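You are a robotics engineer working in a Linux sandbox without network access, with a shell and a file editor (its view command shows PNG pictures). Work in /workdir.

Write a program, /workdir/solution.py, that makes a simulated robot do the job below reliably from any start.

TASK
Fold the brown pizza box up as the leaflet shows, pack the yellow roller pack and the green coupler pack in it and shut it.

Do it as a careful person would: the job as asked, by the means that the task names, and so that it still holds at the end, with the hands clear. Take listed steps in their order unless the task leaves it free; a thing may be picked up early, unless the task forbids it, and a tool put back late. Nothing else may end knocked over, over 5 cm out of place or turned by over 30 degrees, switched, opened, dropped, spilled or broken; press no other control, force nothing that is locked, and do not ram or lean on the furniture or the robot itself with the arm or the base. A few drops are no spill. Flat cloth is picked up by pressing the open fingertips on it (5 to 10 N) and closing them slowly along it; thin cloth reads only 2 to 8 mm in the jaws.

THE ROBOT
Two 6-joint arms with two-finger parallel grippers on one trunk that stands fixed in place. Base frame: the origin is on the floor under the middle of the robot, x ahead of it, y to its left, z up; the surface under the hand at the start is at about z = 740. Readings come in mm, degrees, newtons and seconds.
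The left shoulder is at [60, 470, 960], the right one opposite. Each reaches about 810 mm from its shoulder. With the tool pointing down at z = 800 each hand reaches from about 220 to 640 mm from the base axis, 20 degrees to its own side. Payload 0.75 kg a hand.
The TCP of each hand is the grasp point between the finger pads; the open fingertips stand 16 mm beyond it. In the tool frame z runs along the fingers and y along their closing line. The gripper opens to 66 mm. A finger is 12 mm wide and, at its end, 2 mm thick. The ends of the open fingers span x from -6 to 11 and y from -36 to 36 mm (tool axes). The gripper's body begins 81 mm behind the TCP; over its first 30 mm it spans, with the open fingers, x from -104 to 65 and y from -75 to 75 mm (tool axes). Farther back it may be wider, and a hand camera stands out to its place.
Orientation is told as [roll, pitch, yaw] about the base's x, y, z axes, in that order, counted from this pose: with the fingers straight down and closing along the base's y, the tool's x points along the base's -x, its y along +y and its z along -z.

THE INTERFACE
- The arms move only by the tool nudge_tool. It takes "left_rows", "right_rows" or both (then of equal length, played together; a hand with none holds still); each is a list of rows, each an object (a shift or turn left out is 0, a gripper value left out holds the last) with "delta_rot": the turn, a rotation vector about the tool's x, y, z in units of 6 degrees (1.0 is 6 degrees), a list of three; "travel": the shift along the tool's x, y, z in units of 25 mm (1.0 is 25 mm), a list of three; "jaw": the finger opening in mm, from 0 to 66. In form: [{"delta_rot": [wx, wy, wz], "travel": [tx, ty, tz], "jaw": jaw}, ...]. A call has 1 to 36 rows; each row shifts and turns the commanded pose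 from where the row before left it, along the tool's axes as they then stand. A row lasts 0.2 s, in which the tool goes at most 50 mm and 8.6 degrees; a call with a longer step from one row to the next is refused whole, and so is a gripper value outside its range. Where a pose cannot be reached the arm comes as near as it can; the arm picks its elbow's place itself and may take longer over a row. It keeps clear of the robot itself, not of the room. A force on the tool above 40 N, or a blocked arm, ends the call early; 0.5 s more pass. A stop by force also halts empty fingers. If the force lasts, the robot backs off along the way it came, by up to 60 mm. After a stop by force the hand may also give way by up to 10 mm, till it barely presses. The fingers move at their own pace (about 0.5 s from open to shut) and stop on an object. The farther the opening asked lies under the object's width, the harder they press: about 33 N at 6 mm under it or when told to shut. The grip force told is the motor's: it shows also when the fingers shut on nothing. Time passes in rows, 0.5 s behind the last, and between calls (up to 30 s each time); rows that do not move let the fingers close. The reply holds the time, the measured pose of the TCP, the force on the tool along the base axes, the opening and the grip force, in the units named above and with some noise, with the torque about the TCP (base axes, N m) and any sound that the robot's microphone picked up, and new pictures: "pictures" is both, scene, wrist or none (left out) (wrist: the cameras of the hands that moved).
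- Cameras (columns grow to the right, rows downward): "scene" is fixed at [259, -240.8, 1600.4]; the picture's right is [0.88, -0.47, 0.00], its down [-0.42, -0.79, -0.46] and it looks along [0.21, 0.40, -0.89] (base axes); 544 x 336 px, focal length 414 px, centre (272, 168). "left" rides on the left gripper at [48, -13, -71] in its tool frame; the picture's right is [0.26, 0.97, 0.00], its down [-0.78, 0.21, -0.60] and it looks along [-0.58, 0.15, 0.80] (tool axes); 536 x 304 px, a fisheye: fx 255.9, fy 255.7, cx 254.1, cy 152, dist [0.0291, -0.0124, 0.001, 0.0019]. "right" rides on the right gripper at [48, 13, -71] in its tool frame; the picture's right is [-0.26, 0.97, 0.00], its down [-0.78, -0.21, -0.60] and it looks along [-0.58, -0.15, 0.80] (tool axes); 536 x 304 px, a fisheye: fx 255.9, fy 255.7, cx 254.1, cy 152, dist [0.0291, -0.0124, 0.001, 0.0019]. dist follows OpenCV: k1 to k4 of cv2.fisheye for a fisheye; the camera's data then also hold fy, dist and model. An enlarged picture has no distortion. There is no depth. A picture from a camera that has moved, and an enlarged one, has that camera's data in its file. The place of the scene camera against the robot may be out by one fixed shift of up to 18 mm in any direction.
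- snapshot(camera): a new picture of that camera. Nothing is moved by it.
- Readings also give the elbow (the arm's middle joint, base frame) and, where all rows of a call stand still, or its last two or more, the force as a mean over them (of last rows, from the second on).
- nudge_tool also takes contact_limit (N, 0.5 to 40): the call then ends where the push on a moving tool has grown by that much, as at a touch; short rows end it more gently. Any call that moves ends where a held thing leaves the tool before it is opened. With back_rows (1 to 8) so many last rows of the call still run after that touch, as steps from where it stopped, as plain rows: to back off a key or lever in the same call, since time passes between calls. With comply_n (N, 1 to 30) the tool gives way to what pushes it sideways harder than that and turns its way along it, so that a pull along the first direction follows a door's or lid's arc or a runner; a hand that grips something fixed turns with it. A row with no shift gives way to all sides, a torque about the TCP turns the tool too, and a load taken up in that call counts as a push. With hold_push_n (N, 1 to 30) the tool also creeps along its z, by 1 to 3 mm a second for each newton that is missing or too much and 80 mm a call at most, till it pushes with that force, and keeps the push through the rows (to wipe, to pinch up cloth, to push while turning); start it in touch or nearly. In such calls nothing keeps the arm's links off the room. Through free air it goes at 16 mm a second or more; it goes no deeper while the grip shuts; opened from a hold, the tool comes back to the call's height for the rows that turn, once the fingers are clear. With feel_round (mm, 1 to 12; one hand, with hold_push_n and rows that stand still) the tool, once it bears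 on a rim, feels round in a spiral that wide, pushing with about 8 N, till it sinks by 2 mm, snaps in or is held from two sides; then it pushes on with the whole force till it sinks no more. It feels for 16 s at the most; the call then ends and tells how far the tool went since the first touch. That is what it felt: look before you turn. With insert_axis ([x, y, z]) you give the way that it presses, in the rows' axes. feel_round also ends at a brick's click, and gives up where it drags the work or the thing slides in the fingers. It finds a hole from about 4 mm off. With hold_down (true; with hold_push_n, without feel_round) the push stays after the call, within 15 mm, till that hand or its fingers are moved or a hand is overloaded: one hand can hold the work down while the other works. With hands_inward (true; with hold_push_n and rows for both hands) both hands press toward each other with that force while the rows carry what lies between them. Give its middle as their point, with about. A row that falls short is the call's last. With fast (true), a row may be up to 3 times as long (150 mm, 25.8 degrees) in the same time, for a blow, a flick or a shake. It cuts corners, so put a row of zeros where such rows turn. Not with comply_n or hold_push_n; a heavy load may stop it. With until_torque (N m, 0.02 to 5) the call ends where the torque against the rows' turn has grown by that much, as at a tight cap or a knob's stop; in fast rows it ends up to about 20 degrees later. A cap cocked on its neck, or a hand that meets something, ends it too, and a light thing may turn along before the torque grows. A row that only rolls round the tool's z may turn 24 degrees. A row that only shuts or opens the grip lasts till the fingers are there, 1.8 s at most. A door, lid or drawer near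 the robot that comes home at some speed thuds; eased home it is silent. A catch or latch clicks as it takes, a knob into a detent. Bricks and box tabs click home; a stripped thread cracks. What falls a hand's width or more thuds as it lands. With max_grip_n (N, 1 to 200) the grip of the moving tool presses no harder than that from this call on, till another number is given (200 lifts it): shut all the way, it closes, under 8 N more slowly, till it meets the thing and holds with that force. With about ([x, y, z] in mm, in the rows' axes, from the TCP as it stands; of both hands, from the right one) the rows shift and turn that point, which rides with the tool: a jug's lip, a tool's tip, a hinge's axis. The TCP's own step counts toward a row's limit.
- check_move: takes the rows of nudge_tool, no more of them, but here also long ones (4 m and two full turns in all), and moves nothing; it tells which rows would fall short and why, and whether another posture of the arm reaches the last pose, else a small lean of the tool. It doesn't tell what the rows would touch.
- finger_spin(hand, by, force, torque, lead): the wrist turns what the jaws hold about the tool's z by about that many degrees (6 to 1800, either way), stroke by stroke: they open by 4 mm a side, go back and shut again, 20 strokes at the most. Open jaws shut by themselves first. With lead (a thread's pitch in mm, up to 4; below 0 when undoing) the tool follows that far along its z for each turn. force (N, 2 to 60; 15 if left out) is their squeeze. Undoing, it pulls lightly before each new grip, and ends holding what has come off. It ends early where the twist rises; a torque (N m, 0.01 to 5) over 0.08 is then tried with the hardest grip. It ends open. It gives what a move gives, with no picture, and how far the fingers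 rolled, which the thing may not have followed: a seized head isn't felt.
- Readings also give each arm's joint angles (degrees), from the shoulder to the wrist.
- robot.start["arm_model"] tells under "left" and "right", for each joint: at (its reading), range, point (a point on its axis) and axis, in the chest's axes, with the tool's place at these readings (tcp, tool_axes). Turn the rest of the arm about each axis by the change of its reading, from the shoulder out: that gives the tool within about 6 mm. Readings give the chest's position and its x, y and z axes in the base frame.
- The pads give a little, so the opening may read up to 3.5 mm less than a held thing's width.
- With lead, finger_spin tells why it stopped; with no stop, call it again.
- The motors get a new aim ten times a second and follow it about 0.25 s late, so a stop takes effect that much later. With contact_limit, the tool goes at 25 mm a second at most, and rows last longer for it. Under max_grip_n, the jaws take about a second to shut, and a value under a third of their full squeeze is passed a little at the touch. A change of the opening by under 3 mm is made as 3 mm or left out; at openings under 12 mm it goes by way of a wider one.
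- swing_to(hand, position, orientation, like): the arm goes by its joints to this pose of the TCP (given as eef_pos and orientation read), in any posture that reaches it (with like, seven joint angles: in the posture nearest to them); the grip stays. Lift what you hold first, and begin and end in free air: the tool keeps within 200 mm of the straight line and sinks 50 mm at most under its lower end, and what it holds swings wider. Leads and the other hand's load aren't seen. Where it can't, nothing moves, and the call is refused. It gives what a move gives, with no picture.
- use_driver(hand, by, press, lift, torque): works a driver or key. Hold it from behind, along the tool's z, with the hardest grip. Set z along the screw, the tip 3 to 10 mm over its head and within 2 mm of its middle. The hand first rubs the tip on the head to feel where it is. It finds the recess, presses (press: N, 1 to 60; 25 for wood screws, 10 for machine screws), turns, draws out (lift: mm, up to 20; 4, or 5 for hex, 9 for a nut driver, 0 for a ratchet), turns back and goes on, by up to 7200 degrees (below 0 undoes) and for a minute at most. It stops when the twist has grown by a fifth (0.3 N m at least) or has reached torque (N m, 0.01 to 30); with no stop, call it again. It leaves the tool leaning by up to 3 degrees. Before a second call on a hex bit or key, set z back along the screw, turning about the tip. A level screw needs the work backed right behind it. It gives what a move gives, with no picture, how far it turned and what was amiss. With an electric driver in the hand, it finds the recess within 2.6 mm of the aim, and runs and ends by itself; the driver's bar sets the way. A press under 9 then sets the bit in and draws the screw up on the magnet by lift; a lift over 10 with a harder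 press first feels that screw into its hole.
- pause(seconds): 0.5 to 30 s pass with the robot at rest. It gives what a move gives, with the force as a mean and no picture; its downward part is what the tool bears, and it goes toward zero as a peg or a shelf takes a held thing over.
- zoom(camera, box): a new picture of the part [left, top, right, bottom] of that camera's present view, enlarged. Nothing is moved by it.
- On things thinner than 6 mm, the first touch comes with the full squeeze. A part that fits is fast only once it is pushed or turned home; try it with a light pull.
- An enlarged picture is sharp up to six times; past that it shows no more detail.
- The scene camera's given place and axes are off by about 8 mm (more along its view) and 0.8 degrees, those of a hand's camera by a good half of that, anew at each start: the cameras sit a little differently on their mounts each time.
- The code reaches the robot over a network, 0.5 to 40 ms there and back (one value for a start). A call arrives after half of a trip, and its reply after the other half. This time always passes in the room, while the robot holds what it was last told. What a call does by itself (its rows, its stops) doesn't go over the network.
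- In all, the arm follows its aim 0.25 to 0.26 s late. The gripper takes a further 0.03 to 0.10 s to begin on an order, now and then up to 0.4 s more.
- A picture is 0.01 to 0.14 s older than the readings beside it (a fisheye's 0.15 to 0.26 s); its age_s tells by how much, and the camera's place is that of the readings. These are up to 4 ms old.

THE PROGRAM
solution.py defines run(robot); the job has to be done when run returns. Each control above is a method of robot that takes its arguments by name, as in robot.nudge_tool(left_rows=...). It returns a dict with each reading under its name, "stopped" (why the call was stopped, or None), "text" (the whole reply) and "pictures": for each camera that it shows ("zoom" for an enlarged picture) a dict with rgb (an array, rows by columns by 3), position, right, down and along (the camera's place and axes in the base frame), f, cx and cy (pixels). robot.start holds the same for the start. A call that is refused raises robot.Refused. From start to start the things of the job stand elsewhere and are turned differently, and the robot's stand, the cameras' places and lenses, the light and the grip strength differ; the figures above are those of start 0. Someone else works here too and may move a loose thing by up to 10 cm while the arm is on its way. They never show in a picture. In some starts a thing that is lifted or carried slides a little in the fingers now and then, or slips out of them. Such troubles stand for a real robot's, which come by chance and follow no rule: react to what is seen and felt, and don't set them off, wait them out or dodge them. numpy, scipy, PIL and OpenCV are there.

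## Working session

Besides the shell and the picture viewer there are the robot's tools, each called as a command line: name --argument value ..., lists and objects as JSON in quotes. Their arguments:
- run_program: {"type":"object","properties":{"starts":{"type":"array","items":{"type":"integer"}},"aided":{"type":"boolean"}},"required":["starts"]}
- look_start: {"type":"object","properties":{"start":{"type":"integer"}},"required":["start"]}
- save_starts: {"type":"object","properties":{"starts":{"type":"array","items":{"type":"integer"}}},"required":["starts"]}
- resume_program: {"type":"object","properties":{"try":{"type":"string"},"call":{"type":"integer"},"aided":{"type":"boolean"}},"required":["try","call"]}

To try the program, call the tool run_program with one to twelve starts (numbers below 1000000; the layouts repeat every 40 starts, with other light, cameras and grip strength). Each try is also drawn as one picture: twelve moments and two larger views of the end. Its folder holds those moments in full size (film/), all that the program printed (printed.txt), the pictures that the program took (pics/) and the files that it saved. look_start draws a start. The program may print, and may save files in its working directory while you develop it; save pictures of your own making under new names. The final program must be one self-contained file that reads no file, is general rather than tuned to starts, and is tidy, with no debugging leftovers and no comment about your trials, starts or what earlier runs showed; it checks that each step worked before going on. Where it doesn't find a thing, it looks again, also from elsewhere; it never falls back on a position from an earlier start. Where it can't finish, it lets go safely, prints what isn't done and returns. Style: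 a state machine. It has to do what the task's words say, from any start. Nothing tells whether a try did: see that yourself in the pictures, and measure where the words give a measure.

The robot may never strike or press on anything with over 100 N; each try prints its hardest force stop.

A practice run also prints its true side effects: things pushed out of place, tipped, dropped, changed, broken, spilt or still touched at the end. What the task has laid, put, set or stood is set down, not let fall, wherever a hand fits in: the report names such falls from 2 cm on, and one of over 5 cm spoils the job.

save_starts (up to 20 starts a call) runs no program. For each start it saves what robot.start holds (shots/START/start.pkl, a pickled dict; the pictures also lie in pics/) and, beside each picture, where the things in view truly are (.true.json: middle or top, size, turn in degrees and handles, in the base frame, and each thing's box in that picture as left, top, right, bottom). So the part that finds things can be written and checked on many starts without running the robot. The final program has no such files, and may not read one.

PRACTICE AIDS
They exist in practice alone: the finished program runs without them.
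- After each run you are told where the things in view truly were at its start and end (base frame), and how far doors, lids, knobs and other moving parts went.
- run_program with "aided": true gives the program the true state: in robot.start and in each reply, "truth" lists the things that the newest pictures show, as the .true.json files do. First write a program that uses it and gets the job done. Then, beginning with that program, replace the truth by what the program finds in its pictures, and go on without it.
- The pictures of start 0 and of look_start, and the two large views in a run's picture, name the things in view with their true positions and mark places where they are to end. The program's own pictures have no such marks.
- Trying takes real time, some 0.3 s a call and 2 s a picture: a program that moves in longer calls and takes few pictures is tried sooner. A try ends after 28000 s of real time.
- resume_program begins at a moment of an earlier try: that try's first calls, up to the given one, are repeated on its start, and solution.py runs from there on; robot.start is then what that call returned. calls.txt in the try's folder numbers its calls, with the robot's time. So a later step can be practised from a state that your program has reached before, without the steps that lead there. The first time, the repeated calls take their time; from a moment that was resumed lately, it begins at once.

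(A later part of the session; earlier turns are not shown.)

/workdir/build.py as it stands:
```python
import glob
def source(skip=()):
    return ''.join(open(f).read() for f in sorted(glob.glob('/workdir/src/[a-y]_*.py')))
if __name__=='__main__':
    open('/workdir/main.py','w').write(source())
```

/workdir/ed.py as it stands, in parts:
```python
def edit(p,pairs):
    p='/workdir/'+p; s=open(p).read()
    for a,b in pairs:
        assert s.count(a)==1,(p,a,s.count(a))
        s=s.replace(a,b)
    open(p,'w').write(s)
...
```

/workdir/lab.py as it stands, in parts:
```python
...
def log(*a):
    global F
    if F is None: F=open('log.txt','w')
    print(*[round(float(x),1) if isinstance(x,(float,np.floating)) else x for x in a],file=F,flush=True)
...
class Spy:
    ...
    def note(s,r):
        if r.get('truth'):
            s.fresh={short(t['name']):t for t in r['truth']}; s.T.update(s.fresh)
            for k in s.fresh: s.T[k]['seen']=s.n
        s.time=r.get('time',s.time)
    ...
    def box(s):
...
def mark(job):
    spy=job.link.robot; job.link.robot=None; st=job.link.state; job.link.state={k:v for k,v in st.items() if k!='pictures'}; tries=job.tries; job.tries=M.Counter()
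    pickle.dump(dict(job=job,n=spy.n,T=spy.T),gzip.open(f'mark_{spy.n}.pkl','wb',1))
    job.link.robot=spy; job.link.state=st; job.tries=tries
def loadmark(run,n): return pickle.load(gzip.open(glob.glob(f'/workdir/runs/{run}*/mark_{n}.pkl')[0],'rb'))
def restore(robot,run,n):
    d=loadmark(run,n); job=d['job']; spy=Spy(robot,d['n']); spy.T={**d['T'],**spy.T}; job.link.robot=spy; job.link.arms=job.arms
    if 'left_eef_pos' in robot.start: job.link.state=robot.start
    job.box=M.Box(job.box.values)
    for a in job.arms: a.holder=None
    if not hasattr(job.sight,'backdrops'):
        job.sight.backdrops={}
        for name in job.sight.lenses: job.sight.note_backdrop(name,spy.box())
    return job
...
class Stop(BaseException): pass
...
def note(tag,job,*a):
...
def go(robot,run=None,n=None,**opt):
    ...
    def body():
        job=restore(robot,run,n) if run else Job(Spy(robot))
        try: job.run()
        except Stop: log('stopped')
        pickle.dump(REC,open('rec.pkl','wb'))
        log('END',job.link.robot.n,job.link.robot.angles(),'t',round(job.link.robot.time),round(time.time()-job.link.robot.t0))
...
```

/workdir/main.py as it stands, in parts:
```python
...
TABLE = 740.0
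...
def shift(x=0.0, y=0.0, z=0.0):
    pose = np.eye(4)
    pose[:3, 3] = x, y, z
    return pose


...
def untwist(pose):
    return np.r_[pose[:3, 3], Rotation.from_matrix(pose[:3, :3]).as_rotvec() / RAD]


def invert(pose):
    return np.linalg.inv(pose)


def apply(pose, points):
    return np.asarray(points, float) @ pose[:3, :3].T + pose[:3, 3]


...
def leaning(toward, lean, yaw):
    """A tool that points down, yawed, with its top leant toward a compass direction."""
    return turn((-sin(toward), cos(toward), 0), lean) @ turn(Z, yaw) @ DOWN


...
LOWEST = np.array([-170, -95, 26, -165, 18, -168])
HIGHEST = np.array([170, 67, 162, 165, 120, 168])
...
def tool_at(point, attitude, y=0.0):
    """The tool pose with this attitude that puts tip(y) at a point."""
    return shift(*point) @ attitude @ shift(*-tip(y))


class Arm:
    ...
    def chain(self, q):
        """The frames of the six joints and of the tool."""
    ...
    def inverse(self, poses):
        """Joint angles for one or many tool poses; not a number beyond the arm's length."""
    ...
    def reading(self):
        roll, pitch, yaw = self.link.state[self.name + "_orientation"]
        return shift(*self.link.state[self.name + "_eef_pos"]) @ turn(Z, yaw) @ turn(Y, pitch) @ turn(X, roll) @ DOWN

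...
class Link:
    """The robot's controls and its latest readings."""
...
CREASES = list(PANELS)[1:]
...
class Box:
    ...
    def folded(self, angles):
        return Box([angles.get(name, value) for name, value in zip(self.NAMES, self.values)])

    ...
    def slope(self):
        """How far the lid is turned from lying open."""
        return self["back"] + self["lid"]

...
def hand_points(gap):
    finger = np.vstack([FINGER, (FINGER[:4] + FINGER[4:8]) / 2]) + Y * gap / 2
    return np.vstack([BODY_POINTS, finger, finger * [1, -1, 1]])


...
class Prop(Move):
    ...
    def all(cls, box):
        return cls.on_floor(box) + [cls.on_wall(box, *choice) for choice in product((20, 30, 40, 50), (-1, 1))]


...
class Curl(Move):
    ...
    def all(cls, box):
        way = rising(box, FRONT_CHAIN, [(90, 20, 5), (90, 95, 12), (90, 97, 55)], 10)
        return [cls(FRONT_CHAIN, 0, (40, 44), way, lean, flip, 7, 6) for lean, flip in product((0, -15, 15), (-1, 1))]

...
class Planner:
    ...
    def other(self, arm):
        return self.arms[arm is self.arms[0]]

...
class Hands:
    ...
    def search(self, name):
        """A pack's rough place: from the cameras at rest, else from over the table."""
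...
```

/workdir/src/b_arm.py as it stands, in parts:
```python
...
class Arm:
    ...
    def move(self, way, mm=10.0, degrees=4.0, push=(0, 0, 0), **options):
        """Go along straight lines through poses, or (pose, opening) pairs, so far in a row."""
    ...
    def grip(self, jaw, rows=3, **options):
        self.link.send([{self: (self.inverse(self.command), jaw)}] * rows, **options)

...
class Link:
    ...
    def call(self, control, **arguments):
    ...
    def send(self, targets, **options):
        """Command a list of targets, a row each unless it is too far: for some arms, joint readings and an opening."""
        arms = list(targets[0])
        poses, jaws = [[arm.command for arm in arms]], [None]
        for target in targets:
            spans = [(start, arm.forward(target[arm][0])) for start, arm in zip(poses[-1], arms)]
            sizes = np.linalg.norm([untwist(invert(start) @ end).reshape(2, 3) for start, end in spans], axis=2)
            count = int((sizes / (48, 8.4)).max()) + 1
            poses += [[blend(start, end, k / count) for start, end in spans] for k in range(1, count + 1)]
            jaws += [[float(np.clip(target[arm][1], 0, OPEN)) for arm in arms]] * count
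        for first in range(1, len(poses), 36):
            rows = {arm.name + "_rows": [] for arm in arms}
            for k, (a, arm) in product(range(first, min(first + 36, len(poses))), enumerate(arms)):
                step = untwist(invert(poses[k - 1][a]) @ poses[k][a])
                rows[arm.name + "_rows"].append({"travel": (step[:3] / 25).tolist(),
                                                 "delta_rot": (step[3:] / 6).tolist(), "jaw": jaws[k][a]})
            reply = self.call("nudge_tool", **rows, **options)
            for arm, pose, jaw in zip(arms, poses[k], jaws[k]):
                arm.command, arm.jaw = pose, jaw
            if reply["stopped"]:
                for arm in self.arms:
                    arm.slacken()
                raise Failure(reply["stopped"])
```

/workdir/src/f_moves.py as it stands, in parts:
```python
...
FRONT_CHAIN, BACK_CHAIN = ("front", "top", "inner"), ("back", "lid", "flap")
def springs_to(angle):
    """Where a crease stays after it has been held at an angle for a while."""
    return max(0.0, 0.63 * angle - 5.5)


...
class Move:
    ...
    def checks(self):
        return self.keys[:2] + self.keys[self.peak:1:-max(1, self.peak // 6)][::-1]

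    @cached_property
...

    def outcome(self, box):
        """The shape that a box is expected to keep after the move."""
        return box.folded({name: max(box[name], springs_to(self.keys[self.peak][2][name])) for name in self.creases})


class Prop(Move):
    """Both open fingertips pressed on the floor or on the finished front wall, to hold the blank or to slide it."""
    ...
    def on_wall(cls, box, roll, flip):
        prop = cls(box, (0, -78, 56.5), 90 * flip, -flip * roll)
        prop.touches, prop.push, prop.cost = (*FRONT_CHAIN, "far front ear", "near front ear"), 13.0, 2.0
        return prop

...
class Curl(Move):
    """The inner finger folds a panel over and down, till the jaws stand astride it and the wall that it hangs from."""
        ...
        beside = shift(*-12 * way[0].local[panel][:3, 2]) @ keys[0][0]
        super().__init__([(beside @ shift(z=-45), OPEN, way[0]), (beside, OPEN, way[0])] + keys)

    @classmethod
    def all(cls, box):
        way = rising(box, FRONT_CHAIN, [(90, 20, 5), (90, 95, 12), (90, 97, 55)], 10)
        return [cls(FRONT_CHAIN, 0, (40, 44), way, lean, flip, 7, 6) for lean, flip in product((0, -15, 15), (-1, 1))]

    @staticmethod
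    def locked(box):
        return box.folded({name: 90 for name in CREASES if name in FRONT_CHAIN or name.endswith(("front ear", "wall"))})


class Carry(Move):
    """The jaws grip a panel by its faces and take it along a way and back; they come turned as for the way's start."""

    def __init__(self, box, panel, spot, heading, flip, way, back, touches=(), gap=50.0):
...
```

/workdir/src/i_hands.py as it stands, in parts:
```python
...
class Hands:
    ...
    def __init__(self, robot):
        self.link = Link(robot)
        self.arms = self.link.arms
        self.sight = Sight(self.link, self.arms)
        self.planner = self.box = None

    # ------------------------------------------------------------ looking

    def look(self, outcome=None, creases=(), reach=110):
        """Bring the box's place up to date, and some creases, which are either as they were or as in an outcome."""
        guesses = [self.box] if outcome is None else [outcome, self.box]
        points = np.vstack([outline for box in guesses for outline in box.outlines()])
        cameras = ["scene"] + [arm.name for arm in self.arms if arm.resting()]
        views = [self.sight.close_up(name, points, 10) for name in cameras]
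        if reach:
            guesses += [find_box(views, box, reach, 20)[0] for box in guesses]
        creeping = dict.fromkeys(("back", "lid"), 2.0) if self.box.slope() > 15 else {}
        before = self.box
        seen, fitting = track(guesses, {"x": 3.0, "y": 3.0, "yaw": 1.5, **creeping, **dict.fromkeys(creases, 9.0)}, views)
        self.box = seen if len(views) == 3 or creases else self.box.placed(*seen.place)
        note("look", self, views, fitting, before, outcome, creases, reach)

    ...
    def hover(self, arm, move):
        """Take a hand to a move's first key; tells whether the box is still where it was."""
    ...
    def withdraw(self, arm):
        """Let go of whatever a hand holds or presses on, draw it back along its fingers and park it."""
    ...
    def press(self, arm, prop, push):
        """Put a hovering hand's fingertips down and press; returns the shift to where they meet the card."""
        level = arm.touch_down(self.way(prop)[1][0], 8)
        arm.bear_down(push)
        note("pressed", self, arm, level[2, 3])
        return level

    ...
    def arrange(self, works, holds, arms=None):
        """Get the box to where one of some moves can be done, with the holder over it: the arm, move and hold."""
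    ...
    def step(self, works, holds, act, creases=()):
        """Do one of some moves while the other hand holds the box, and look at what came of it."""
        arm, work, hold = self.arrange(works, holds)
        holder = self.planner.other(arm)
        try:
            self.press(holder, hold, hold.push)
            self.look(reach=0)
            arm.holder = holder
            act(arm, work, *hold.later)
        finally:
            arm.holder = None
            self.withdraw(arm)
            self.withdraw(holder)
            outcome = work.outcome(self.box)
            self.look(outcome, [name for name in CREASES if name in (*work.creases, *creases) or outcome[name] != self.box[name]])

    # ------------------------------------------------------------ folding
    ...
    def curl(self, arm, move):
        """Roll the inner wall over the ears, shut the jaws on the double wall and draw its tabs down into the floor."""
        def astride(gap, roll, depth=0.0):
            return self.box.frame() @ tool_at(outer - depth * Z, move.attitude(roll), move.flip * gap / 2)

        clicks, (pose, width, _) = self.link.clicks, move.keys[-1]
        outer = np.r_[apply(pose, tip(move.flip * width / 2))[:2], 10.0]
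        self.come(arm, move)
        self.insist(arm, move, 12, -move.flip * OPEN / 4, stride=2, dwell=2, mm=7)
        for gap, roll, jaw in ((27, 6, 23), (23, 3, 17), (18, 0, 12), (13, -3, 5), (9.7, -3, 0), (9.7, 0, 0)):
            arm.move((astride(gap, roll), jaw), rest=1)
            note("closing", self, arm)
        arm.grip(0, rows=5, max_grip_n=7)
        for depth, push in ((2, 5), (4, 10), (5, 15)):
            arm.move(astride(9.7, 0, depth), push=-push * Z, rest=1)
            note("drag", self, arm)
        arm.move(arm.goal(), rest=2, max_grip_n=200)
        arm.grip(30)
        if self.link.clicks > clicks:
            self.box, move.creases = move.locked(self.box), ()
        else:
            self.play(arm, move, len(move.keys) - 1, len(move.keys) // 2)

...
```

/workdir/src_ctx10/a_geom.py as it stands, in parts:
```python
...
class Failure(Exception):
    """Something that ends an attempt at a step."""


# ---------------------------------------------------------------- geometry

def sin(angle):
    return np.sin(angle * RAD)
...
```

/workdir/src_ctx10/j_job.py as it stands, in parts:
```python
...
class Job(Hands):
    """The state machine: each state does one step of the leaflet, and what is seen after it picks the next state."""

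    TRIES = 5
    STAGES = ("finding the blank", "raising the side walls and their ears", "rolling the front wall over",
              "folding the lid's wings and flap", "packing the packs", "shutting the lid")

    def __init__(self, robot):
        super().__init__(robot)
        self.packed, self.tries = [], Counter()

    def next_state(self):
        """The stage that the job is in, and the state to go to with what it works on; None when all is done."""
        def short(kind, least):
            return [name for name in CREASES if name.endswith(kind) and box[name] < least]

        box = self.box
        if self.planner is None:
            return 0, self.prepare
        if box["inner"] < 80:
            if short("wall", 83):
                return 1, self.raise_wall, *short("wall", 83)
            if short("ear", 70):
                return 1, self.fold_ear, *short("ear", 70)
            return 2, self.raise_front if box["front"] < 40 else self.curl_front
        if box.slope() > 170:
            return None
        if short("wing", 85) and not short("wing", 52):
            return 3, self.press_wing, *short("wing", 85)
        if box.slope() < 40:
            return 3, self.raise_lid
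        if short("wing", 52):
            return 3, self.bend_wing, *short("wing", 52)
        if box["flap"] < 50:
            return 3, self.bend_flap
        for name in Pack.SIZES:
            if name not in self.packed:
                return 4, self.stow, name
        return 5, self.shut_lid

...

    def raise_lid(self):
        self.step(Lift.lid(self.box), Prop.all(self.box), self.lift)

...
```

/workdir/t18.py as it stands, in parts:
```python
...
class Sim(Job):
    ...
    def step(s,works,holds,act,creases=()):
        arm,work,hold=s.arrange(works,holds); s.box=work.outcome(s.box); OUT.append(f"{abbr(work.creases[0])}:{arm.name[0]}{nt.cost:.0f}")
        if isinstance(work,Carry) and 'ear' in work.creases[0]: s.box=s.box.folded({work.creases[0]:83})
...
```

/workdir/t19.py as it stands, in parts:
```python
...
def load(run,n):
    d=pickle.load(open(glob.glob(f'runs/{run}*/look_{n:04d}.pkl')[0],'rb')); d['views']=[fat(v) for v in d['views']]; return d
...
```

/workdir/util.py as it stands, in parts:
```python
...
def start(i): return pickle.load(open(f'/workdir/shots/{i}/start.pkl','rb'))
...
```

```bash
cd /workdir && sed -n 86,100p runs/073_start0/log.txt | cut -c1-220
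cat > solution.py <<'EOF'
import sys; sys.path.insert(0,'/workdir')
from lab import *
def rows(poses):
    out=[]
    for a,b in zip(poses,poses[1:]):
        s=untwist(invert(a)@b); out.append({"travel":(s[:3]/25).tolist(),"delta_rot":(s[3:]/6).tolist()})
    return out
def run(robot):
    link=Link(robot); rng=np.random.default_rng(1); res=[]; t0=time.time()
    for arm in link.arms:
        n=0
        while n<260:
            y=rng.uniform(-250,350) if arm.side<0 else rng.uniform(-300,300); z=TABLE+rng.choice([0,0,40,90,150])
            att=leaning(rng.uniform(0,360) if rng.random()<.4 else rng.uniform(100,260),rng.uniform(0,50),rng.uniform(0,360))
            poses=[tool_at((x,y,z),att) for x in np.arange(430,219,-7)]
            q=arm.inverse(np.array(poses)); ok=((q>LOWEST)&(q<HIGHEST)).all(axis=1)
            poses=[p for p,o in zip(poses,ok) if o]
            if len(poses)<12: continue
            n+=1
            try: r=robot.check_move(**{arm.name+'_rows':rows([arm.reading(),shift(z=60)@poses[0]]+poses)})
            except robot.Refused as e: log('refused',e); continue
            res.append((arm.name,np.array(poses),r['text']))
            if n<6: log(r['text'][:600])
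    pickle.dump(res,open('body.pkl','wb')); log(time.time()-t0)
EOF
```

```text
  375 look [387.  203.9  -0.8] err [ 0.2 -1.1 -0.2] fit 254 
     380 gripped l e [3 2 1] g 1.9 F 13
     383 shifted l e [5 1 4] g 1.9 F 16
  391 look [357.4 197.7   0. ] err [ 0.4 -1.   0. ] fit 486 
plan 26.8 [357.4 197.7   0. ] right Lift front,top,inner tip[ -21 -167    5] z[  0   1 -10] y[  2 -10  -1] crowd 0.0 hold  tip[ 0 85  4] z[  0   0 -10] y[-5  9  0]
  394 look [357.6 197.5  -0. ] err [ 0.4 -1.1 -0.2] fit 252 
     399 pressed l e [0 1 0] g 65.9 F 28 -0.1
  401 look [358.3 197.2  -0.1] err [ 0.5 -1.  -0.1] fit 219 
     406 down r e [-1 -2  1] g 65.9 F 21 1.0
  ! 408 nudge_tool right hand out of reach, approached as far as the arm can: row 11 (row 11: the arm would meet the robot's body; short by 3.0 mm and 2.0 degrees)
     408 rock r e [10  2  0] g 66.2 F 4
  ! 409 nudge_tool right hand out of reach, approached as far as the arm can: row 1 (row 1: the arm would meet the robot's body; short by 9.0 mm and 3.0 degrees)
     410 up r e [ 4  0 14] g 65.9 F 6
  436 look [362.8 200.    1.8] err [-0.1 -1.2 -0.2] fit 477 front=1±1.0 top=-4±5.7 inner=3±5.8 | front=0? top=-0? inner=-0
== 436 raise_front t 782 941
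```

run_program --starts '[0]'

```text
start 0: the program ran to its end; ended at 5 s after 520 calls; force stops 0; side effects: none; picture: runs/078_start0/film.png
truly, at the start (base frame, mm): brown pizza box middle [465.0, 232.0, 741.0], turned 10.0 degrees; yellow roller pack middle [537.0, -91.0, 757.0], turned 76.0 degrees; brown pizza box inside top [465.0, 234.0, 743.0], turned 10.0 degrees; green coupler pack middle [431.0, -65.0, 757.0], turned 76.0 degrees; brown pizza box left side middle [349.0, 212.0, 741.0], turned to 0.0 degrees (shut 90.0, open 0.0); brown pizza box back wall middle [446.0, 339.0, 741.0], turned to -0.0 degrees (shut 90.0, open 0.0); brown pizza box left back ear middle [330.0, 318.0, 741.0], turned to 0.0 degrees (shut 90.0, open 0.0); brown pizza box front wall middle [484.0, 126.0, 741.0], turned to -0.0 degrees (shut 90.0, open 0.0); brown pizza box left front ear middle [368.0, 106.0, 741.0], turned to -0.0 degrees (shut 90.0, open 0.0); small plywood board middle [484.0, -78.0, 744.0], turned 76.0 degrees; brown pizza box right side middle [581.0, 253.0, 741.0], turned to 0.0 degrees (shut 90.0, open 0.0); brown pizza box wall top middle [489.0, 96.0, 741.0], turned to -0.0 degrees (shut 90.0, open 0.0); brown pizza box right back ear middle [562.0, 359.0, 741.0], turned to 0.0 degrees (shut 90.0, open 0.0); brown pizza box lid middle [428.0, 440.0, 741.0], turned to 0.0 degrees (shut 90.0, open 0.0); brown pizza box inner wall middle [494.0, 67.0, 741.0], turned to -0.0 degrees (shut 90.0, open 0.0); brown pizza box left lid wing middle [321.0, 425.0, 741.0], turned to 0.0 degrees (shut 90.0, open 0.0)
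truly, at the end (base frame, mm): brown pizza box middle [465.0, 232.0, 741.0], turned 10.0 degrees; yellow roller pack middle [537.0, -91.0, 757.0], turned 76.0 degrees; brown pizza box inside top [465.0, 234.0, 743.0], turned 10.0 degrees; green coupler pack middle [431.0, -65.0, 757.0], turned 76.0 degrees; brown pizza box left side middle [349.0, 212.0, 741.0], turned to 0.0 degrees (shut 90.0, open 0.0); brown pizza box back wall middle [446.0, 339.0, 741.0], turned to -0.0 degrees (shut 90.0, open 0.0); brown pizza box left back ear middle [330.0, 318.0, 741.0], turned to 0.0 degrees (shut 90.0, open 0.0); brown pizza box front wall middle [484.0, 126.0, 741.0], turned to -0.0 degrees (shut 90.0, open 0.0); brown pizza box left front ear middle [368.0, 106.0, 741.0], turned to -0.0 degrees (shut 90.0, open 0.0); small plywood board middle [484.0, -78.0, 744.0], turned 76.0 degrees; brown pizza box right side middle [581.0, 253.0, 741.0], turned to 0.0 degrees (shut 90.0, open 0.0); brown pizza box wall top middle [489.0, 96.0, 741.0], turned to -0.0 degrees (shut 90.0, open 0.0); brown pizza box right back ear middle [562.0, 359.0, 741.0], turned to 0.0 degrees (shut 90.0, open 0.0); brown pizza box lid middle [428.0, 440.0, 741.0], turned to 0.0 degrees (shut 90.0, open 0.0); brown pizza box inner wall middle [494.0, 67.0, 741.0], turned to -0.0 degrees (shut 90.0, open 0.0); brown pizza box left lid wing middle [321.0, 425.0, 741.0], turned to 0.0 degrees (shut 90.0, open 0.0)
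truly, parts that move: brown pizza box left side turns from 90 (shut) to 0 (open) degrees: 0 at the start, 0 to 0 on the way, 0 at the end; brown pizza box back wall turns from 90 (shut) to 0 (open) degrees: -0 at the start, -0 to -0 on the way, -0 at the end; brown pizza box left back ear turns from 90 (shut) to 0 (open) degrees: 0 at the start, 0 to 0 on the way, 0 at the end; brown pizza box front wall turns from 90 (shut) to 0 (open) degrees: -0 at the start, -0 to -0 on the way, -0 at the end; brown pizza box left front ear turns from 90 (shut) to 0 (open) degrees: -0 at the start, -0 to -0 on the way, -0 at the end; brown pizza box right side turns from 90 (shut) to 0 (open) degrees: 0 at the start, 0 to 0 on the way, 0 at the end; brown pizza box wall top turns from 90 (shut) to 0 (open) degrees: -0 at the start, -0 to -0 on the way, -0 at the end; brown pizza box right back ear turns from 90 (shut) to 0 (open) degrees: 0 at the start, 0 to 0 on the way, 0 at the end
```

```bash
cd /workdir && cut -c1-400 runs/078_start0/log.txt | head -8; python3 - <<'EOF'
import pickle,re,collections
res=pickle.load(open('runs/078_start0/body.pkl','rb'))
c=collections.Counter()
for n,p,t in res:
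    for m in set(re.findall(r'row \d+: ([^;)]*)',t)): c[re.sub(r'[\d.]+','#',m)]+=1
print(c)
EOF
```

```text
left hand would fall short: row 1, 2, 3, 4, 5, 6, 7, 8, 9, 10, 11, 12, 13, 14, 15, 16, 17, 18, 19, 20, 21, 22, 23, 24, 25, 26, 27, 28, 29, 30 (row 1: joint 6 at its end (1 is at the shoulder); short by 31.0 mm and 23.0 degrees; another posture of the arm reaches the last pose)
every row is in reach
every row is in reach
every row is in reach
left hand would fall short: row 30, 31, 32 (row 30: the arm would meet the robot's body; short by 7.0 mm and 0.0 degrees; no clear posture reaches the last pose from here; it does with the tool turned by [-13.0, 27.0, 1.0] degrees about the base axes)
every row is in reach
right hand would fall short: row 31, 32 (row 31: the arm would meet the robot's body; short by 4.0 mm and 0.0 degrees; no clear posture reaches the last pose from here; it does with the tool turned by [-7.0, 13.0, 1.0] degrees about the base axes)
right hand would fall short: row 14, 15, 16, 17, 18, 19, 20, 21, 22, 23, 24, 25 (row 14: the arm would meet the robot's body; short by 5.0 mm and 0.0 degrees; no clear posture reaches the last pose from here)
Counter({"the arm would meet the robot's body": 166, 'joint # at its end (# is at the shoulder': 86, 'the arm would meet the other arm': 74, 'the arm is stretched': 18, "the arm can't take that pose from this posture": 2})
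```

```bash
cd /workdir && cat > t27.py <<'EOF'
from lab import *
import re,util
class R:
    Refused=KeyError
    def __init__(s,i): s.start=util.start(i)
link=Link(R(0)); A={a.name:a for a in link.arms}
res=pickle.load(open('runs/078_start0/body.pkl','rb'))
B=[];Fr=[]
for n,p,t in res:
    m=re.search(r"\(row (\d+): the arm would meet the robot's body; short by ([\d.]+) mm",t)
    if m and int(m[1])>2:
        k=int(m[1])-2; pose=shift(min(7,float(m[2])))@p[k]; B.append((n,pose))
    elif t.startswith('every'): Fr.append((n,p[-1]))
print(len(B),len(Fr))
pickle.dump((B,Fr),open('body2.pkl','wb'))
def feats(n,pose):
    fr=A[n].chain(A[n].inverse(pose)); return np.array([f[:3,3] for f in fr])
if __name__=='__main__':
    import itertools
    for n,pose in sorted(B,key=lambda b:feats(*b)[3][2])[::4]:
        f=feats(n,pose); print(n[0],'tcp',f[6].round(),'wrist',f[3].round(),'elbow',f[2].round(),'x',pose[:3,0].round(1))
EOF
python3 t27.py
```

```text
162 174
l tcp [243. -56. 748.] wrist [257.  93. 879.] elbow [ 179.  243. 1127.] x [ 0.5 -0.6  0.6]
l tcp [309. 301. 749.] wrist [261. 165. 888.] elbow [ 189.  275. 1157.] x [0.9 0.1 0.4]
l tcp [300.  35. 754.] wrist [170.  98. 892.] elbow [ 128.  241. 1152.] x [-0.4  0.6 -0.7]
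l tcp [306. 215. 750.] wrist [184. 165. 899.] elbow [ 141.  270. 1177.] x [0.4 0.7 0.6]
l tcp [271. 290. 753.] wrist [165. 210. 902.] elbow [ 135.  284. 1191.] x [-0.7  0.7 -0.2]
r tcp [289. -27. 754.] wrist [164. -13. 909.] elbow [ 117. -218. 1123.] x [-0.5  0.8 -0.4]
r tcp [ 264. -234.  754.] wrist [ 197. -133.  913.] elbow [ 142. -268. 1175.] x [-0.9 -0.3 -0.2]
r tcp [ 277. -262.  755.] wrist [ 157. -245.  914.] elbow [ 132. -305. 1207.] x [-0.8 -0.1 -0.6]
l tcp [321. 145. 751.] wrist [223.  94. 917.] elbow [ 152.  257. 1159.] x [0.7 0.4 0.6]
r tcp [274. -21. 755.] wrist [168.   2. 923.] elbow [ 118. -217. 1122.] x [-0.7 -0.6 -0.4]
r tcp [ 257. -221.  790.] wrist [ 183. -350.  925.] elbow [ 170. -362. 1224.] x [-0.8  0.6  0.1]
l tcp [272. 325. 792.] wrist [183. 209. 929.] elbow [ 136.  309. 1208.] x [-0.9  0.3 -0.3]
r tcp [ 278. -219.  755.] wrist [ 190. -185.  930.] elbow [ 137. -300. 1202.] x [-0.6 -0.8 -0.1]
r tcp [271.   4. 794.] wrist [132.  36. 933.] elbow [  97. -205. 1109.] x [-0.6  0.4 -0.7]
r tcp [ 278. -121.  754.] wrist [210. -81. 937.] elbow [ 141. -260. 1167.] x [ 0.  -1.   0.2]
r tcp [ 283. -246.  754.] wrist [ 241. -191.  941.] elbow [ 161. -314. 1203.] x [ 0.6 -0.7  0.3]
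l tcp [253.  11. 755.] wrist [225.  69. 943.] elbow [ 147.  258. 1163.] x [-0.7 -0.7  0.1]
r tcp [264. -72. 791.] wrist [217.  43. 947.] elbow [ 140. -207. 1094.] x [-0.5 -0.8  0.4]
r tcp [ 293. -120.  755.] wrist [ 246. -129.  949.] elbow [ 159. -290. 1187.] x [ 0.8 -0.5  0.2]
r tcp [258. -42. 757.] wrist [234. -88. 950.] elbow [ 151. -270. 1173.] x [-0.3 -0.9 -0.3]
r tcp [231.  60. 756.] wrist [264.  35. 951.] elbow [ 164. -213. 1088.] x [-0.3 -1.  -0.1]
l tcp [222.  57. 755.] wrist [212.  24. 952.] elbow [ 138.  241. 1146.] x [0.9 0.4 0.1]
r tcp [ 226. -274.  795.] wrist [ 218. -395.  954.] elbow [ 158. -424. 1246.] x [-0.7 -0.6 -0.5]
r tcp [242. -81. 756.] wrist [219. -88. 954.] elbow [ 142. -272. 1178.] x [-0.8  0.6 -0.1]
l tcp [234. 165. 756.] wrist [248. 167. 955.] elbow [ 158.  311. 1202.] x [-0.2 -1.   0. ]
l tcp [249. 208. 756.] wrist [240. 203. 955.] elbow [ 155.  329. 1214.] x [-0.5  0.9 -0. ]
r tcp [ 243. -178.  756.] wrist [ 230. -175.  955.] elbow [ 149. -315. 1208.] x [-0.7  0.7 -0.1]
r tcp [238.  26. 756.] wrist [245.  25. 956.] elbow [ 154. -218. 1106.] x [ 0.2 -1.  -0. ]
r tcp [238. -15. 756.] wrist [234.  -8. 956.] elbow [ 149. -234. 1133.] x [-0.  1. -0.]
r tcp [235. -51. 793.] wrist [203.  50. 962.] elbow [ 132. -208. 1099.] x [-0.9 -0.5  0.1]
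l tcp [311. 238. 838.] wrist [200. 134. 967.] elbow [ 130.  301. 1205.] x [ 0.8 -0.1  0.6]
r tcp [ 285. -227.  838.] wrist [ 165. -138.  969.] elbow [ 112. -306. 1213.] x [ 0.3 -0.7  0.7]
r tcp [255.  57. 796.] wrist [193.  -1. 977.] elbow [ 126. -238. 1148.] x [-0.2 -0.9 -0.4]
l tcp [240.  43. 796.] wrist [220. 105. 984.] elbow [ 136.  296. 1200.] x [ 0.7  0.7 -0.1]
r tcp [221. -51. 794.] wrist [196.   1. 986.] elbow [ 127. -240. 1150.] x [ 0.9 -0.5  0.2]
r tcp [ 230. -284.  795.] wrist [ 194. -275.  991.] elbow [ 111. -396. 1252.] x [ 0.9 -0.4  0.2]
r tcp [ 239. -188.  795.] wrist [ 223. -212.  993.] elbow [ 129. -360. 1237.] x [-0.3  0.9  0.1]
r tcp [ 235. -252.  796.] wrist [ 226. -277.  994.] elbow [ 123. -396. 1250.] x [-0.3 -0.9 -0.1]
r tcp [ 238. -287.  796.] wrist [ 234. -289.  996.] elbow [ 125. -402. 1251.] x [ 0.4 -0.9 -0. ]
r tcp [ 213. -136.  840.] wrist [103. -85. 999.] elbow [  79. -296. 1211.] x [ 0.5 -0.7  0.6]
l tcp [219. 192. 845.] wrist [ 116.  186. 1016.] elbow [  79.  371. 1249.] x [-0.5 -0.8 -0.3]
```

```bash
cd /workdir && cat > t28.py <<'EOF'
from t27 import *
def sd(p,x0=183,z0=833):
    d=np.stack([p[...,0]-x0,p[...,2]-z0],-1); return np.linalg.norm(np.maximum(d,0),axis=-1)+np.minimum(d.max(-1),0)
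H=hand_points(OPEN)
for name,S in(('boundary',B),('free',Fr)):
    d=np.array([sd(apply(p,H)).min() for n,p in S]); print(name,np.percentile(d,[0,5,25,50,75,95,100]))
rows=[]
for n,p in B:
    d=sd(apply(p,H)); k=d.argmin(); f=feats(n,p); rows.append((d[k],n[0],H[k].round(),apply(p,H[k]).round(),f[3].round(),p[:3,0].round(1),p[:3,2].round(1)))
rows.sort(key=lambda r:r[0])
for r in rows[:6]+rows[-14:]: print(round(r[0]),*r[1:])
EOF
python3 t28.py
```

```text
162 174
boundary [-25.8 -19.7 -11.6  -7.   -2.1   4.3   9.6]
free [-18.1  -3.9   6.3  26.1  51.5  66.6 103.1]
-26 l [  65.  -30. -100.] [157. 273. 797.] [165. 210. 902.] [-0.7  0.7 -0.2] [ 0.5  0.4 -0.7]
-26 r [  65.  -30. -100.] [ 153. -128.  807.] [ 166. -119.  929.] [-0.8  0.3 -0.5] [ 0.5  0.  -0.9]
-25 r [  65.  -30. -100.] [158.  78. 784.] [145.  92. 905.] [-0.7  0.2 -0.6] [ 0.7  0.  -0.8]
-24 l [  65.  -30. -100.] [158. 167. 809.] [180. 131. 925.] [-0.8  0.5 -0.3] [ 0.4  0.3 -0.9]
-23 r [  65.  -30. -100.] [160.  75. 793.] [156.  54. 914.] [-0.6  0.6 -0.4] [ 0.6  0.1 -0.8]
-23 r [  65.   30. -100.] [160. -21. 802.] [168.   2. 923.] [-0.7 -0.6 -0.4] [ 0.5 -0.1 -0.8]
3 l [-27. -63. -59.] [172.  86. 836.] [220. 105. 984.] [ 0.7  0.7 -0.1] [ 0.1 -0.3 -0.9]
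4 r [-14.  49. -22.] [ 161. -154.  837.] [103. -85. 999.] [ 0.5 -0.7  0.6] [ 0.6 -0.3 -0.8]
4 l [ 18. -49. -22.] [187. 243. 812.] [222. 232. 994.] [-0.4  0.9  0. ] [ 0.1  0.1 -1. ]
4 r [-27.  63. -59.] [ 170. -173.  837.] [ 203. -136.  985.] [ 0.5 -0.8  0.3] [ 0.2 -0.2 -1. ]
4 r [-14.  49. -22.] [ 187. -296.  816.] [ 234. -289.  996.] [ 0.4 -0.9 -0. ] [ 0.  0. -1.]
4 r [ 18.  49. -22.] [ 187. -288.  810.] [ 218. -297.  993.] [-0.1 -1.  -0.1] [ 0.1  0.1 -1. ]
5 r [-104.  -24.  -95.] [117.  19. 838.] [163. -14. 976.] [ 0.9 -0.3  0.4] [ 0.3 -0.2 -0.9]
5 l [ 18.  49. -22.] [165. 206. 838.] [ 116.  186. 1016.] [-0.5 -0.8 -0.3] [ 0.5  0.  -0.9]
5 l [-14. -49. -22.] [188. 352. 806.] [231. 388. 983.] [ 0.8  0.6 -0.2] [-0.  -0.3 -0.9]
6 r [ 18.  49. -22.] [ 189. -242.  808.] [ 206. -252.  993.] [-0.8 -0.6 -0.1] [ 0.1 -0.1 -1. ]
6 r [-14.  49. -22.] [189. -23. 808.] [196.  -3. 992.] [ 0.9 -0.3  0.1] [ 0.1  0.1 -1. ]
7 l [ 27. -63. -59.] [189. 169. 837.] [210. 143. 990.] [ 0.4  0.9 -0.1] [ 0.2 -0.2 -1. ]
10 l [ -2. -35.  16.] [193. 340. 816.] [ 137.  336. 1028.] [0.4 0.9 0.1] [ 0.4 -0.  -0.9]
10 r [-14.  49. -22.] [ 193. -321.  811.] [ 194. -275.  991.] [ 0.9 -0.4  0.2] [ 0.2 -0.  -1. ]
```

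```bash
cd /workdir && awk '/curl_front/{f=1} /raise_lid/{f=0} f' runs/073_start2/log.txt | cut -c1-200 | head -90
```

```text
== 493 curl_front t 843 1020
plan 9.8 [345.3  61.8  -9.3] right Curl front,top,inner tip[   0 -197   70] z[  0   0 -10] y[ 0 10  0] crowd 0.0 hold  tip[  0 120   4] z[  0   0 -10] y[ 0 10  0]
  496 look [343.4  61.7  -9.8] err [ 1.   1.1 -0.2] fit 149 
     499 pressed l e [0 0 0] g 65.7 F 8 1.2
  501 look [342.7  62.8  -9.8] err [ 0.9  1.4 -0.2] fit 126 
  ! 519 nudge_tool stopped in row 2 (right hand): the held thing left the tool; the commanded pose is now the measured one
  531 look [346.3  69.5  -9.1] err [ 3.4  1.7 -0.1] fit 414 front=89±0.7 top=56±4.0 inner=31±4.0 | front=90 top=70 inner=108
TROUBLE the right hand was stopped: stopped in row 2 (right hand): the held thing left the tool; the commanded pose is now the measured one
  534 look [346.1  69.7  -9. ] err [ 3.2  1.9 -0. ] fit 405 
== 534 curl_front t 903 1116
plan 13.9 [346.1  69.7  -9. ] right Curl front,top,inner tip[  0 -71  74] z[  0   0 -10] y[  0 -10   0] crowd 0.0 hold  tip[-40  85   6] z[ -2  -3 -10] y[-9  5  0]
  537 look [346.5  69.3  -8.9] err [3.3 1.3 0.4] fit 173 
     542 pressed l e [1 0 0] g 65.7 F 9 0.6
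  544 look [345.8  70.4  -9.3] err [3.4 1.4 0.2] fit 136 
     562 drag r e [-2  2  1] g 8.4 F 15
     563 drag r e [-2  2  3] g 8.4 F 19
     564 drag r e [-2  2  4] g 8.4 F 27
  578 look [343.3  72.6 -10.1] err [ 3.2  1.4 -0.1] fit 442 front=89±0.6 top=55±3.5 inner=33±3.5 | front=90 top=77 inner=102
== 578 curl_front t 958 1201
plan 14.0 [343.3  72.6 -10.1] right Curl front,top,inner tip[  0 -71  74] z[  0   0 -10] y[  0 -10   0] crowd 0.0 hold  tip[-40  85   6] z[ -2  -3 -10] y[-9  5  0]
  581 look [343.6  72.  -10. ] err [3.4 1.2 0.3] fit 173 
     585 pressed l e [ 0 -1  0] g 65.7 F 12 0.5
  587 look [344.1  71.4 -10. ] err [3.1 1.2 0.5] fit 149 
  ! 603 nudge_tool heard: click, click
     605 drag r e [-2  3  4] g 8.7 F 13
     606 drag r e [-2  3 -1] g 9.1 F 15
     607 drag r e [-2  3  0] g 9.1 F 19
  620 look [342.5  73.9 -10.7] err [2.7 1.8 0.3] fit 378 
```

```bash
cd /workdir && ls runs/073_start2 | head -80 | tr '\n' ' '; cat t19.py; grep -n "" runs/073_start2/calls.txt | sed -n 500,520p | cut -c1-150; for r in runs/0[4-7]*; do grep -l "click" $r/log.txt 2>/dev/null; done | tr '\n' ' '
```

```text
calls.txt film film.png inspect_0941.pkl inspect_0943.pkl inspect_0958.pkl inspect_0988.pkl inspect_0990.pkl inspect_1004.pkl log.txt look_0078.pkl look_0085.pkl look_0118.pkl look_0121.pkl look_0134.pkl look_0137.pkl look_0144.pkl look_0179.pkl look_0182.pkl look_0194.pkl look_0197.pkl look_0204.pkl look_0232.pkl look_0235.pkl look_0241.pkl look_0266.pkl look_0269.pkl look_0275.pkl look_0294.pkl look_0297.pkl look_0310.pkl look_0313.pkl look_0320.pkl look_0339.pkl look_0342.pkl look_0355.pkl look_0359.pkl look_0366.pkl look_0387.pkl look_0390.pkl look_0405.pkl look_0408.pkl look_0415.pkl look_0435.pkl look_0438.pkl look_0452.pkl look_0455.pkl look_0462.pkl look_0493.pkl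 look_0496.pkl look_0501.pkl look_0531.pkl look_0534.pkl look_0537.pkl look_0544.pkl look_0578.pkl look_0581.pkl look_0587.pkl look_0620.pkl look_0623.pkl look_0637.pkl look_0640.pkl look_0647.pkl look_0684.pkl look_0687.pkl look_0694.pkl look_0715.pkl look_0718.pkl look_0732.pkl look_0735.pkl look_0740.pkl look_0760.pkl look_0763.pkl look_0776.pkl look_0779.pkl look_0785.pkl look_0805.pkl look_0808.pkl look_0823.pkl look_0826.pkl """show / refit saved looks"""
from lab import *
def load(run,n):
    d=pickle.load(open(glob.glob(f'runs/{run}*/look_{n:04d}.pkl')[0],'rb')); d['views']=[fat(v) for v in d['views']]; return d
def show(d,boxes,name='view/m.png',scale=1.0):
    ims=[overlay(v,boxes) for v in d['views']]; ims=[cv2.resize(im,(544,320)) for im in ims]
    im=np.hstack(ims+[np.zeros_like(ims[0])]*(3-len(ims)))
    if name: cv2.imwrite(name,cv2.resize(im,None,fx=scale,fy=scale))
    return im
if __name__=='__main__':
    rows=[]
    for n in sys.argv[2:]:
        d=load(sys.argv[1],int(n)); rows.append(show(d,[Box(d['est'])],None))
    cv2.imwrite('view/m.png',np.vstack(rows))
500:500 856.5 s zoom
501:501 856.5 s zoom
502:502 861.7 s nudge_tool
503:503 863.1 s nudge_tool
504:504 864.6 s nudge_tool
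505:505 866.3 s nudge_tool
506:506 868.1 s nudge_tool
507:507 869.6 s nudge_tool
508:508 870.9 s nudge_tool
509:509 872.2 s nudge_tool
510:510 873.6 s nudge_tool
511:511 874.7 s nudge_tool
512:512 875.6 s nudge_tool
513:513 876.5 s nudge_tool
514:514 877.5 s nudge_tool
515:515 878.6 s nudge_tool
516:516 879.7 s nudge_tool
517:517 880.9 s nudge_tool
518:518 882.7 s nudge_tool
519:519 884.1 s nudge_tool
520:520 884.8 s nudge_tool
runs/046_start6/log.txt runs/071_start6/log.txt runs/073_start2/log.txt 
```

```bash
cd /workdir && cp -r src src_ctx11 && python3 - <<'EOF'
from ed import *
edit('src/a_geom.py',[('''    """Something that ends an attempt at a step."""
''','''    """Something that ends an attempt at a step."""


class Slip(Failure):
    """What the jaws held has left them."""
''')])
edit('src/b_arm.py',[('''                raise Failure(reply["stopped"])''','''                raise (Slip if "held thing" in reply["stopped"] else Failure)(reply["stopped"])''')])
edit('src/f_moves.py',[
('''        return self.keys[:2] + self.keys[self.peak:1:-max(1, self.peak // 6)][::-1]
''','''        rocked = [(pose, *self.keys[1][1:]) for pose in self.rocking[2:4]]
        return self.keys[:2] + rocked + self.keys[self.peak:1:-max(1, self.peak // 6)][::-1]
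'''),
('''    def outcome(self, box):
        """The shape that a box is expected to keep after the move."""
        return box.folded({name: max(box[name], springs_to(self.keys[self.peak][2][name])) for name in self.creases})
''','''    def resembles(self, other):
        return self.touches == other.touches and np.linalg.norm(untwist(invert(self.keys[1][0]) @ other.keys[1][0])) < 12

    def outcome(self, box):
        """The shape that a box is expected to keep after the move."""
        return box.folded({name: max(box[name], springs_to(self.keys[self.peak][2][name])) for name in self.creases})

    def outcomes(self, box):
        """All shapes that a box may well keep after the move."""
        return [self.outcome(box)]
'''),
('''    @staticmethod
    def locked(box):
        return box.folded({name: 90 for name in CREASES if name in FRONT_CHAIN or name.endswith(("front ear", "wall"))})
''','''    @staticmethod
    def locked(box):
        return box.folded({name: 90 for name in CREASES if name in FRONT_CHAIN or name.endswith(("front ear", "wall"))})

    def outcomes(self, box):
        """Without a click the wall springs back, or its tabs stay caught in the mouths of their slots."""
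        return [self.outcome(box), self.locked(box).folded({"top": 75, "inner": 104})]
'''),
])
edit('src/i_hands.py',[
('''        self.planner = self.box = None
''','''        self.planner = self.box = None
        self.done = []      # the moves made so far; another one is preferred where a step has to be repeated
'''),
('''    def look(self, outcome=None, creases=(), reach=110):
        """Bring the box's place up to date, and some creases, which are either as they were or as in an outcome."""
        guesses = [self.box] if outcome is None else [outcome, self.box]
''','''    def look(self, outcomes=(), creases=(), reach=110):
        """Bring the box's place up to date, and some creases, which are either as they were or as in an outcome."""
        guesses = [*outcomes, self.box]
'''),
('''note("look", self, views, fitting, before, outcome, creases, reach)''','''note("look", self, views, fitting, before, outcomes[0] if outcomes else None, creases, reach)'''),
('''        arm, work, hold = self.arrange(works, holds)
        holder = self.planner.other(arm)
        try:
''','''        for work in works:
            work.cost += 8 * sum(map(work.resembles, self.done))
        arm, work, hold = self.arrange(works, holds)
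        holder = self.planner.other(arm)
        self.done.append(work)
        try:
'''),
('''            outcome = work.outcome(self.box)
            self.look(outcome, [name for name in CREASES if name in (*work.creases, *creases) or outcome[name] != self.box[name]])
''','''            outcomes = work.outcomes(self.box) if work.creases else []
            changed = [name for name in CREASES if outcomes and outcomes[0][name] != self.box[name]]
            self.look(outcomes, list(dict.fromkeys((*work.creases, *creases, *changed))))
'''),
('''            arm.move((astride(gap, roll), jaw), rest=1)
''','''            with suppress(Slip):
                arm.move((astride(gap, roll), jaw), rest=1)
'''),
('''        arm.grip(0, rows=5, max_grip_n=7)
        for depth, push in ((2, 5), (4, 10), (5, 15)):
            arm.move(astride(9.7, 0, depth), push=-push * Z, rest=1)
            note("drag", self, arm)
''','''        with suppress(Slip):
            arm.grip(0, rows=5, max_grip_n=7)
            for depth, push in ((2, 5), (4, 10), (5, 15)):
                arm.move(astride(9.7, 0, depth), push=-push * Z, rest=1)
                note("drag", self, arm)
'''),
])
edit('src/j_job.py',[
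('TRIES = 5','TRIES = 7'),
('''        if box.slope() > 170:
''','''        if not self.link.clicks:
            return 2, self.seat_tabs if self.tries[2, self.seat_tabs] < self.tries[2, self.curl_front] else self.curl_front
        if box.slope() > 170:
'''),
('''    def raise_lid(self):
''','''    def seat_tabs(self):
        """Press on the top of the double wall, so that its tabs click home."""
        arm, prop, _ = self.arrange([Prop.on_wall(self.box, *choice) for choice in product((0, -12, 12), (-1, 1))], [])
        if self.hover(arm, prop):
            self.press(arm, prop, 25)
            self.link.call("pause", seconds=1)
            self.withdraw(arm)
            if self.link.clicks:
                self.box = Curl.locked(self.box)
            self.look()

    def raise_lid(self):
'''),
])
EOF
sed -i 's/    job.box=M.Box(job.box.values)/    job.box=M.Box(job.box.values); job.done=getattr(job,"done",[])/' lab.py
sed -i 's/tries=job.tries; job.tries=M.Counter()/tries=job.tries; job.tries=M.Counter(); done=job.done; job.done=[]/; s/job.link.state=st; job.tries=tries/job.link.state=st; job.tries=tries; job.done=done/' lab.py
sed -i 's/s.box=work.outcome(s.box); OUT/s.box=work.outcome(s.box) if not isinstance(work,Curl) else Curl.locked(s.box); s.link.clicks+=isinstance(work,Curl); OUT/' t18.py
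(python3 t18.py 0 5 29 33 > o1.txt 2>&1 &) ; timeout 560 python3 t18.py 7 16 15 39; sleep 20; cat o1.txt
```

```text
Traceback (most recent call last):
  File "/workdir/t18.py", line 2, in <module>
    from lab import *
  File "/workdir/lab.py", line 129, in <module>
    REC=[]; _send=M.Link.send
                  ^^^^^^
AttributeError: module 'main' has no attribute 'Link'
```

```bash
cd /workdir && timeout 560 python3 t18.py 7 16 15 39; sleep 5; cat o1.txt
```

```text
7 [351  43   4] slide(318,72,0) FW:l13 (402,144,9) NW:r38 (366,126,0) FBE:l5 NBE:l16 (330,126,27) NFE:r2 (306,36,0) FFE:r2 front:r3 front:r11 (354,36,0) back:l8 NWg:l2 (354,36,36) FWg:l5 (378,18,0) NWg:l3 FWg:l0 back:l4 flap:l6 y:r18 (318,0,0) g:r12 back:l29  73
16 [275 159 -33] slide(318,198,0) FW:l25 (402,144,9) NW:r48 FBE:l11 NBE:l24 (342,126,27) NFE:r2 (306,90,-18) FFE:r10 (306,126,0) front:r2 (306,72,0) front:r11 (330,0,-9) back:l22 NWg:l1 (354,36,36) FWg:l5 (378,18,0) NWg:l0 FWg:l0 back:l3 flap:l4 y:r16 (318,0,0) g:r9 back:l29  65
15 [318  13  17] FW:l18 (396,99,4) NW:r41 (366,108,0) FBE:l5 NBE:l13 (342,108,27) NFE:r2 (306,36,0) FFE:r2 front:r3 front:r11 (354,54,0) back:l8 NWg:l2 (354,54,36) FWg:l5 (378,18,0) NWg:l0 FWg:l2 back:l2 flap:l4 y:r19 g:r21 back:l20  74
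39 [287  74  24] slide(330,72,9) FW:l24 (408,90,14) NW:r28 NFE:r5 (366,90,9) FBE:l7 (306,54,-9) FFE:r3 (366,144,0) NBE:l15 front:r7 (330,72,0) front:r11 (354,90,0) back:l15 NWg:l2 (318,216,-9) FWg:l4 NWg:l9 FWg:l14 back:l13 flap:l3 (318,36,0) y:r13 g:r17 back:l31  68
0 [465 232  10] slide(390,234,9) FW:l18 (432,198,-22) NW:l45 FBE:l15 NBE:l15 NFE:l36 (402,234,-9) FFE:l25 (378,162,-36) (378,162,-36) front:r53 (354,90,0) front:r25 back:l8 NWg:l2 (354,252,0) FWg:l9 NWg:l12 FWg:l18 back:l8 flap:l7 (354,90,0) y:r35 (354,81,0) g:r52 (390,108,0) back:l19  52
5 [459 211  -2] slide(390,180,9) FW:l13 (390,162,27) NW:r39 FBE:l16 (366,162,0) NBE:l12 NFE:l28 (366,216,0) FFE:l24 (354,180,0) front:r12 (354,54,0) front:r11 back:l10 NWg:l2 (366,90,27) FWg:l10 (354,54,0) NWg:l2 FWg:l2 back:l2 flap:l2 y:r16 g:r29 (390,72,0) back:l19  50
29 [358 205 -13] FW:l16 (378,126,36) NW:r33 FBE:l11 NFE:r12 (366,162,0) NBE:l12 (366,216,0) FFE:l24 (330,144,0) front:r2 (330,72,0) front:r11 (354,54,0) back:l9 NWg:l2 (354,54,36) FWg:l5 (354,54,0) NWg:l3 FWg:l2 back:l2 flap:l2 (318,36,0) y:r13 g:r20 (390,36,0) back:l19  48
33 [460 126   3] slide(390,144,9) FW:l13 (390,108,36) NW:r17 NFE:r5 FBE:l18 (402,126,0) NBE:l11 (390,216,0) FFE:l24 (390,126,-9) front:r3 (354,54,0) front:r11 back:l9 NWg:l2 (378,54,36) FWg:l8 (378,18,0) NWg:l0 FWg:l0 back:l3 flap:l5 y:r26 g:r34 back:l20  59
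```

```bash
cd /workdir && cat > solution.py <<'EOF'
import sys; sys.path.insert(0,'/workdir')
from lab import *
def run(robot): go(robot,verbose=True,override=False)
EOF
python3 build.py
```

```text
(no output)
```

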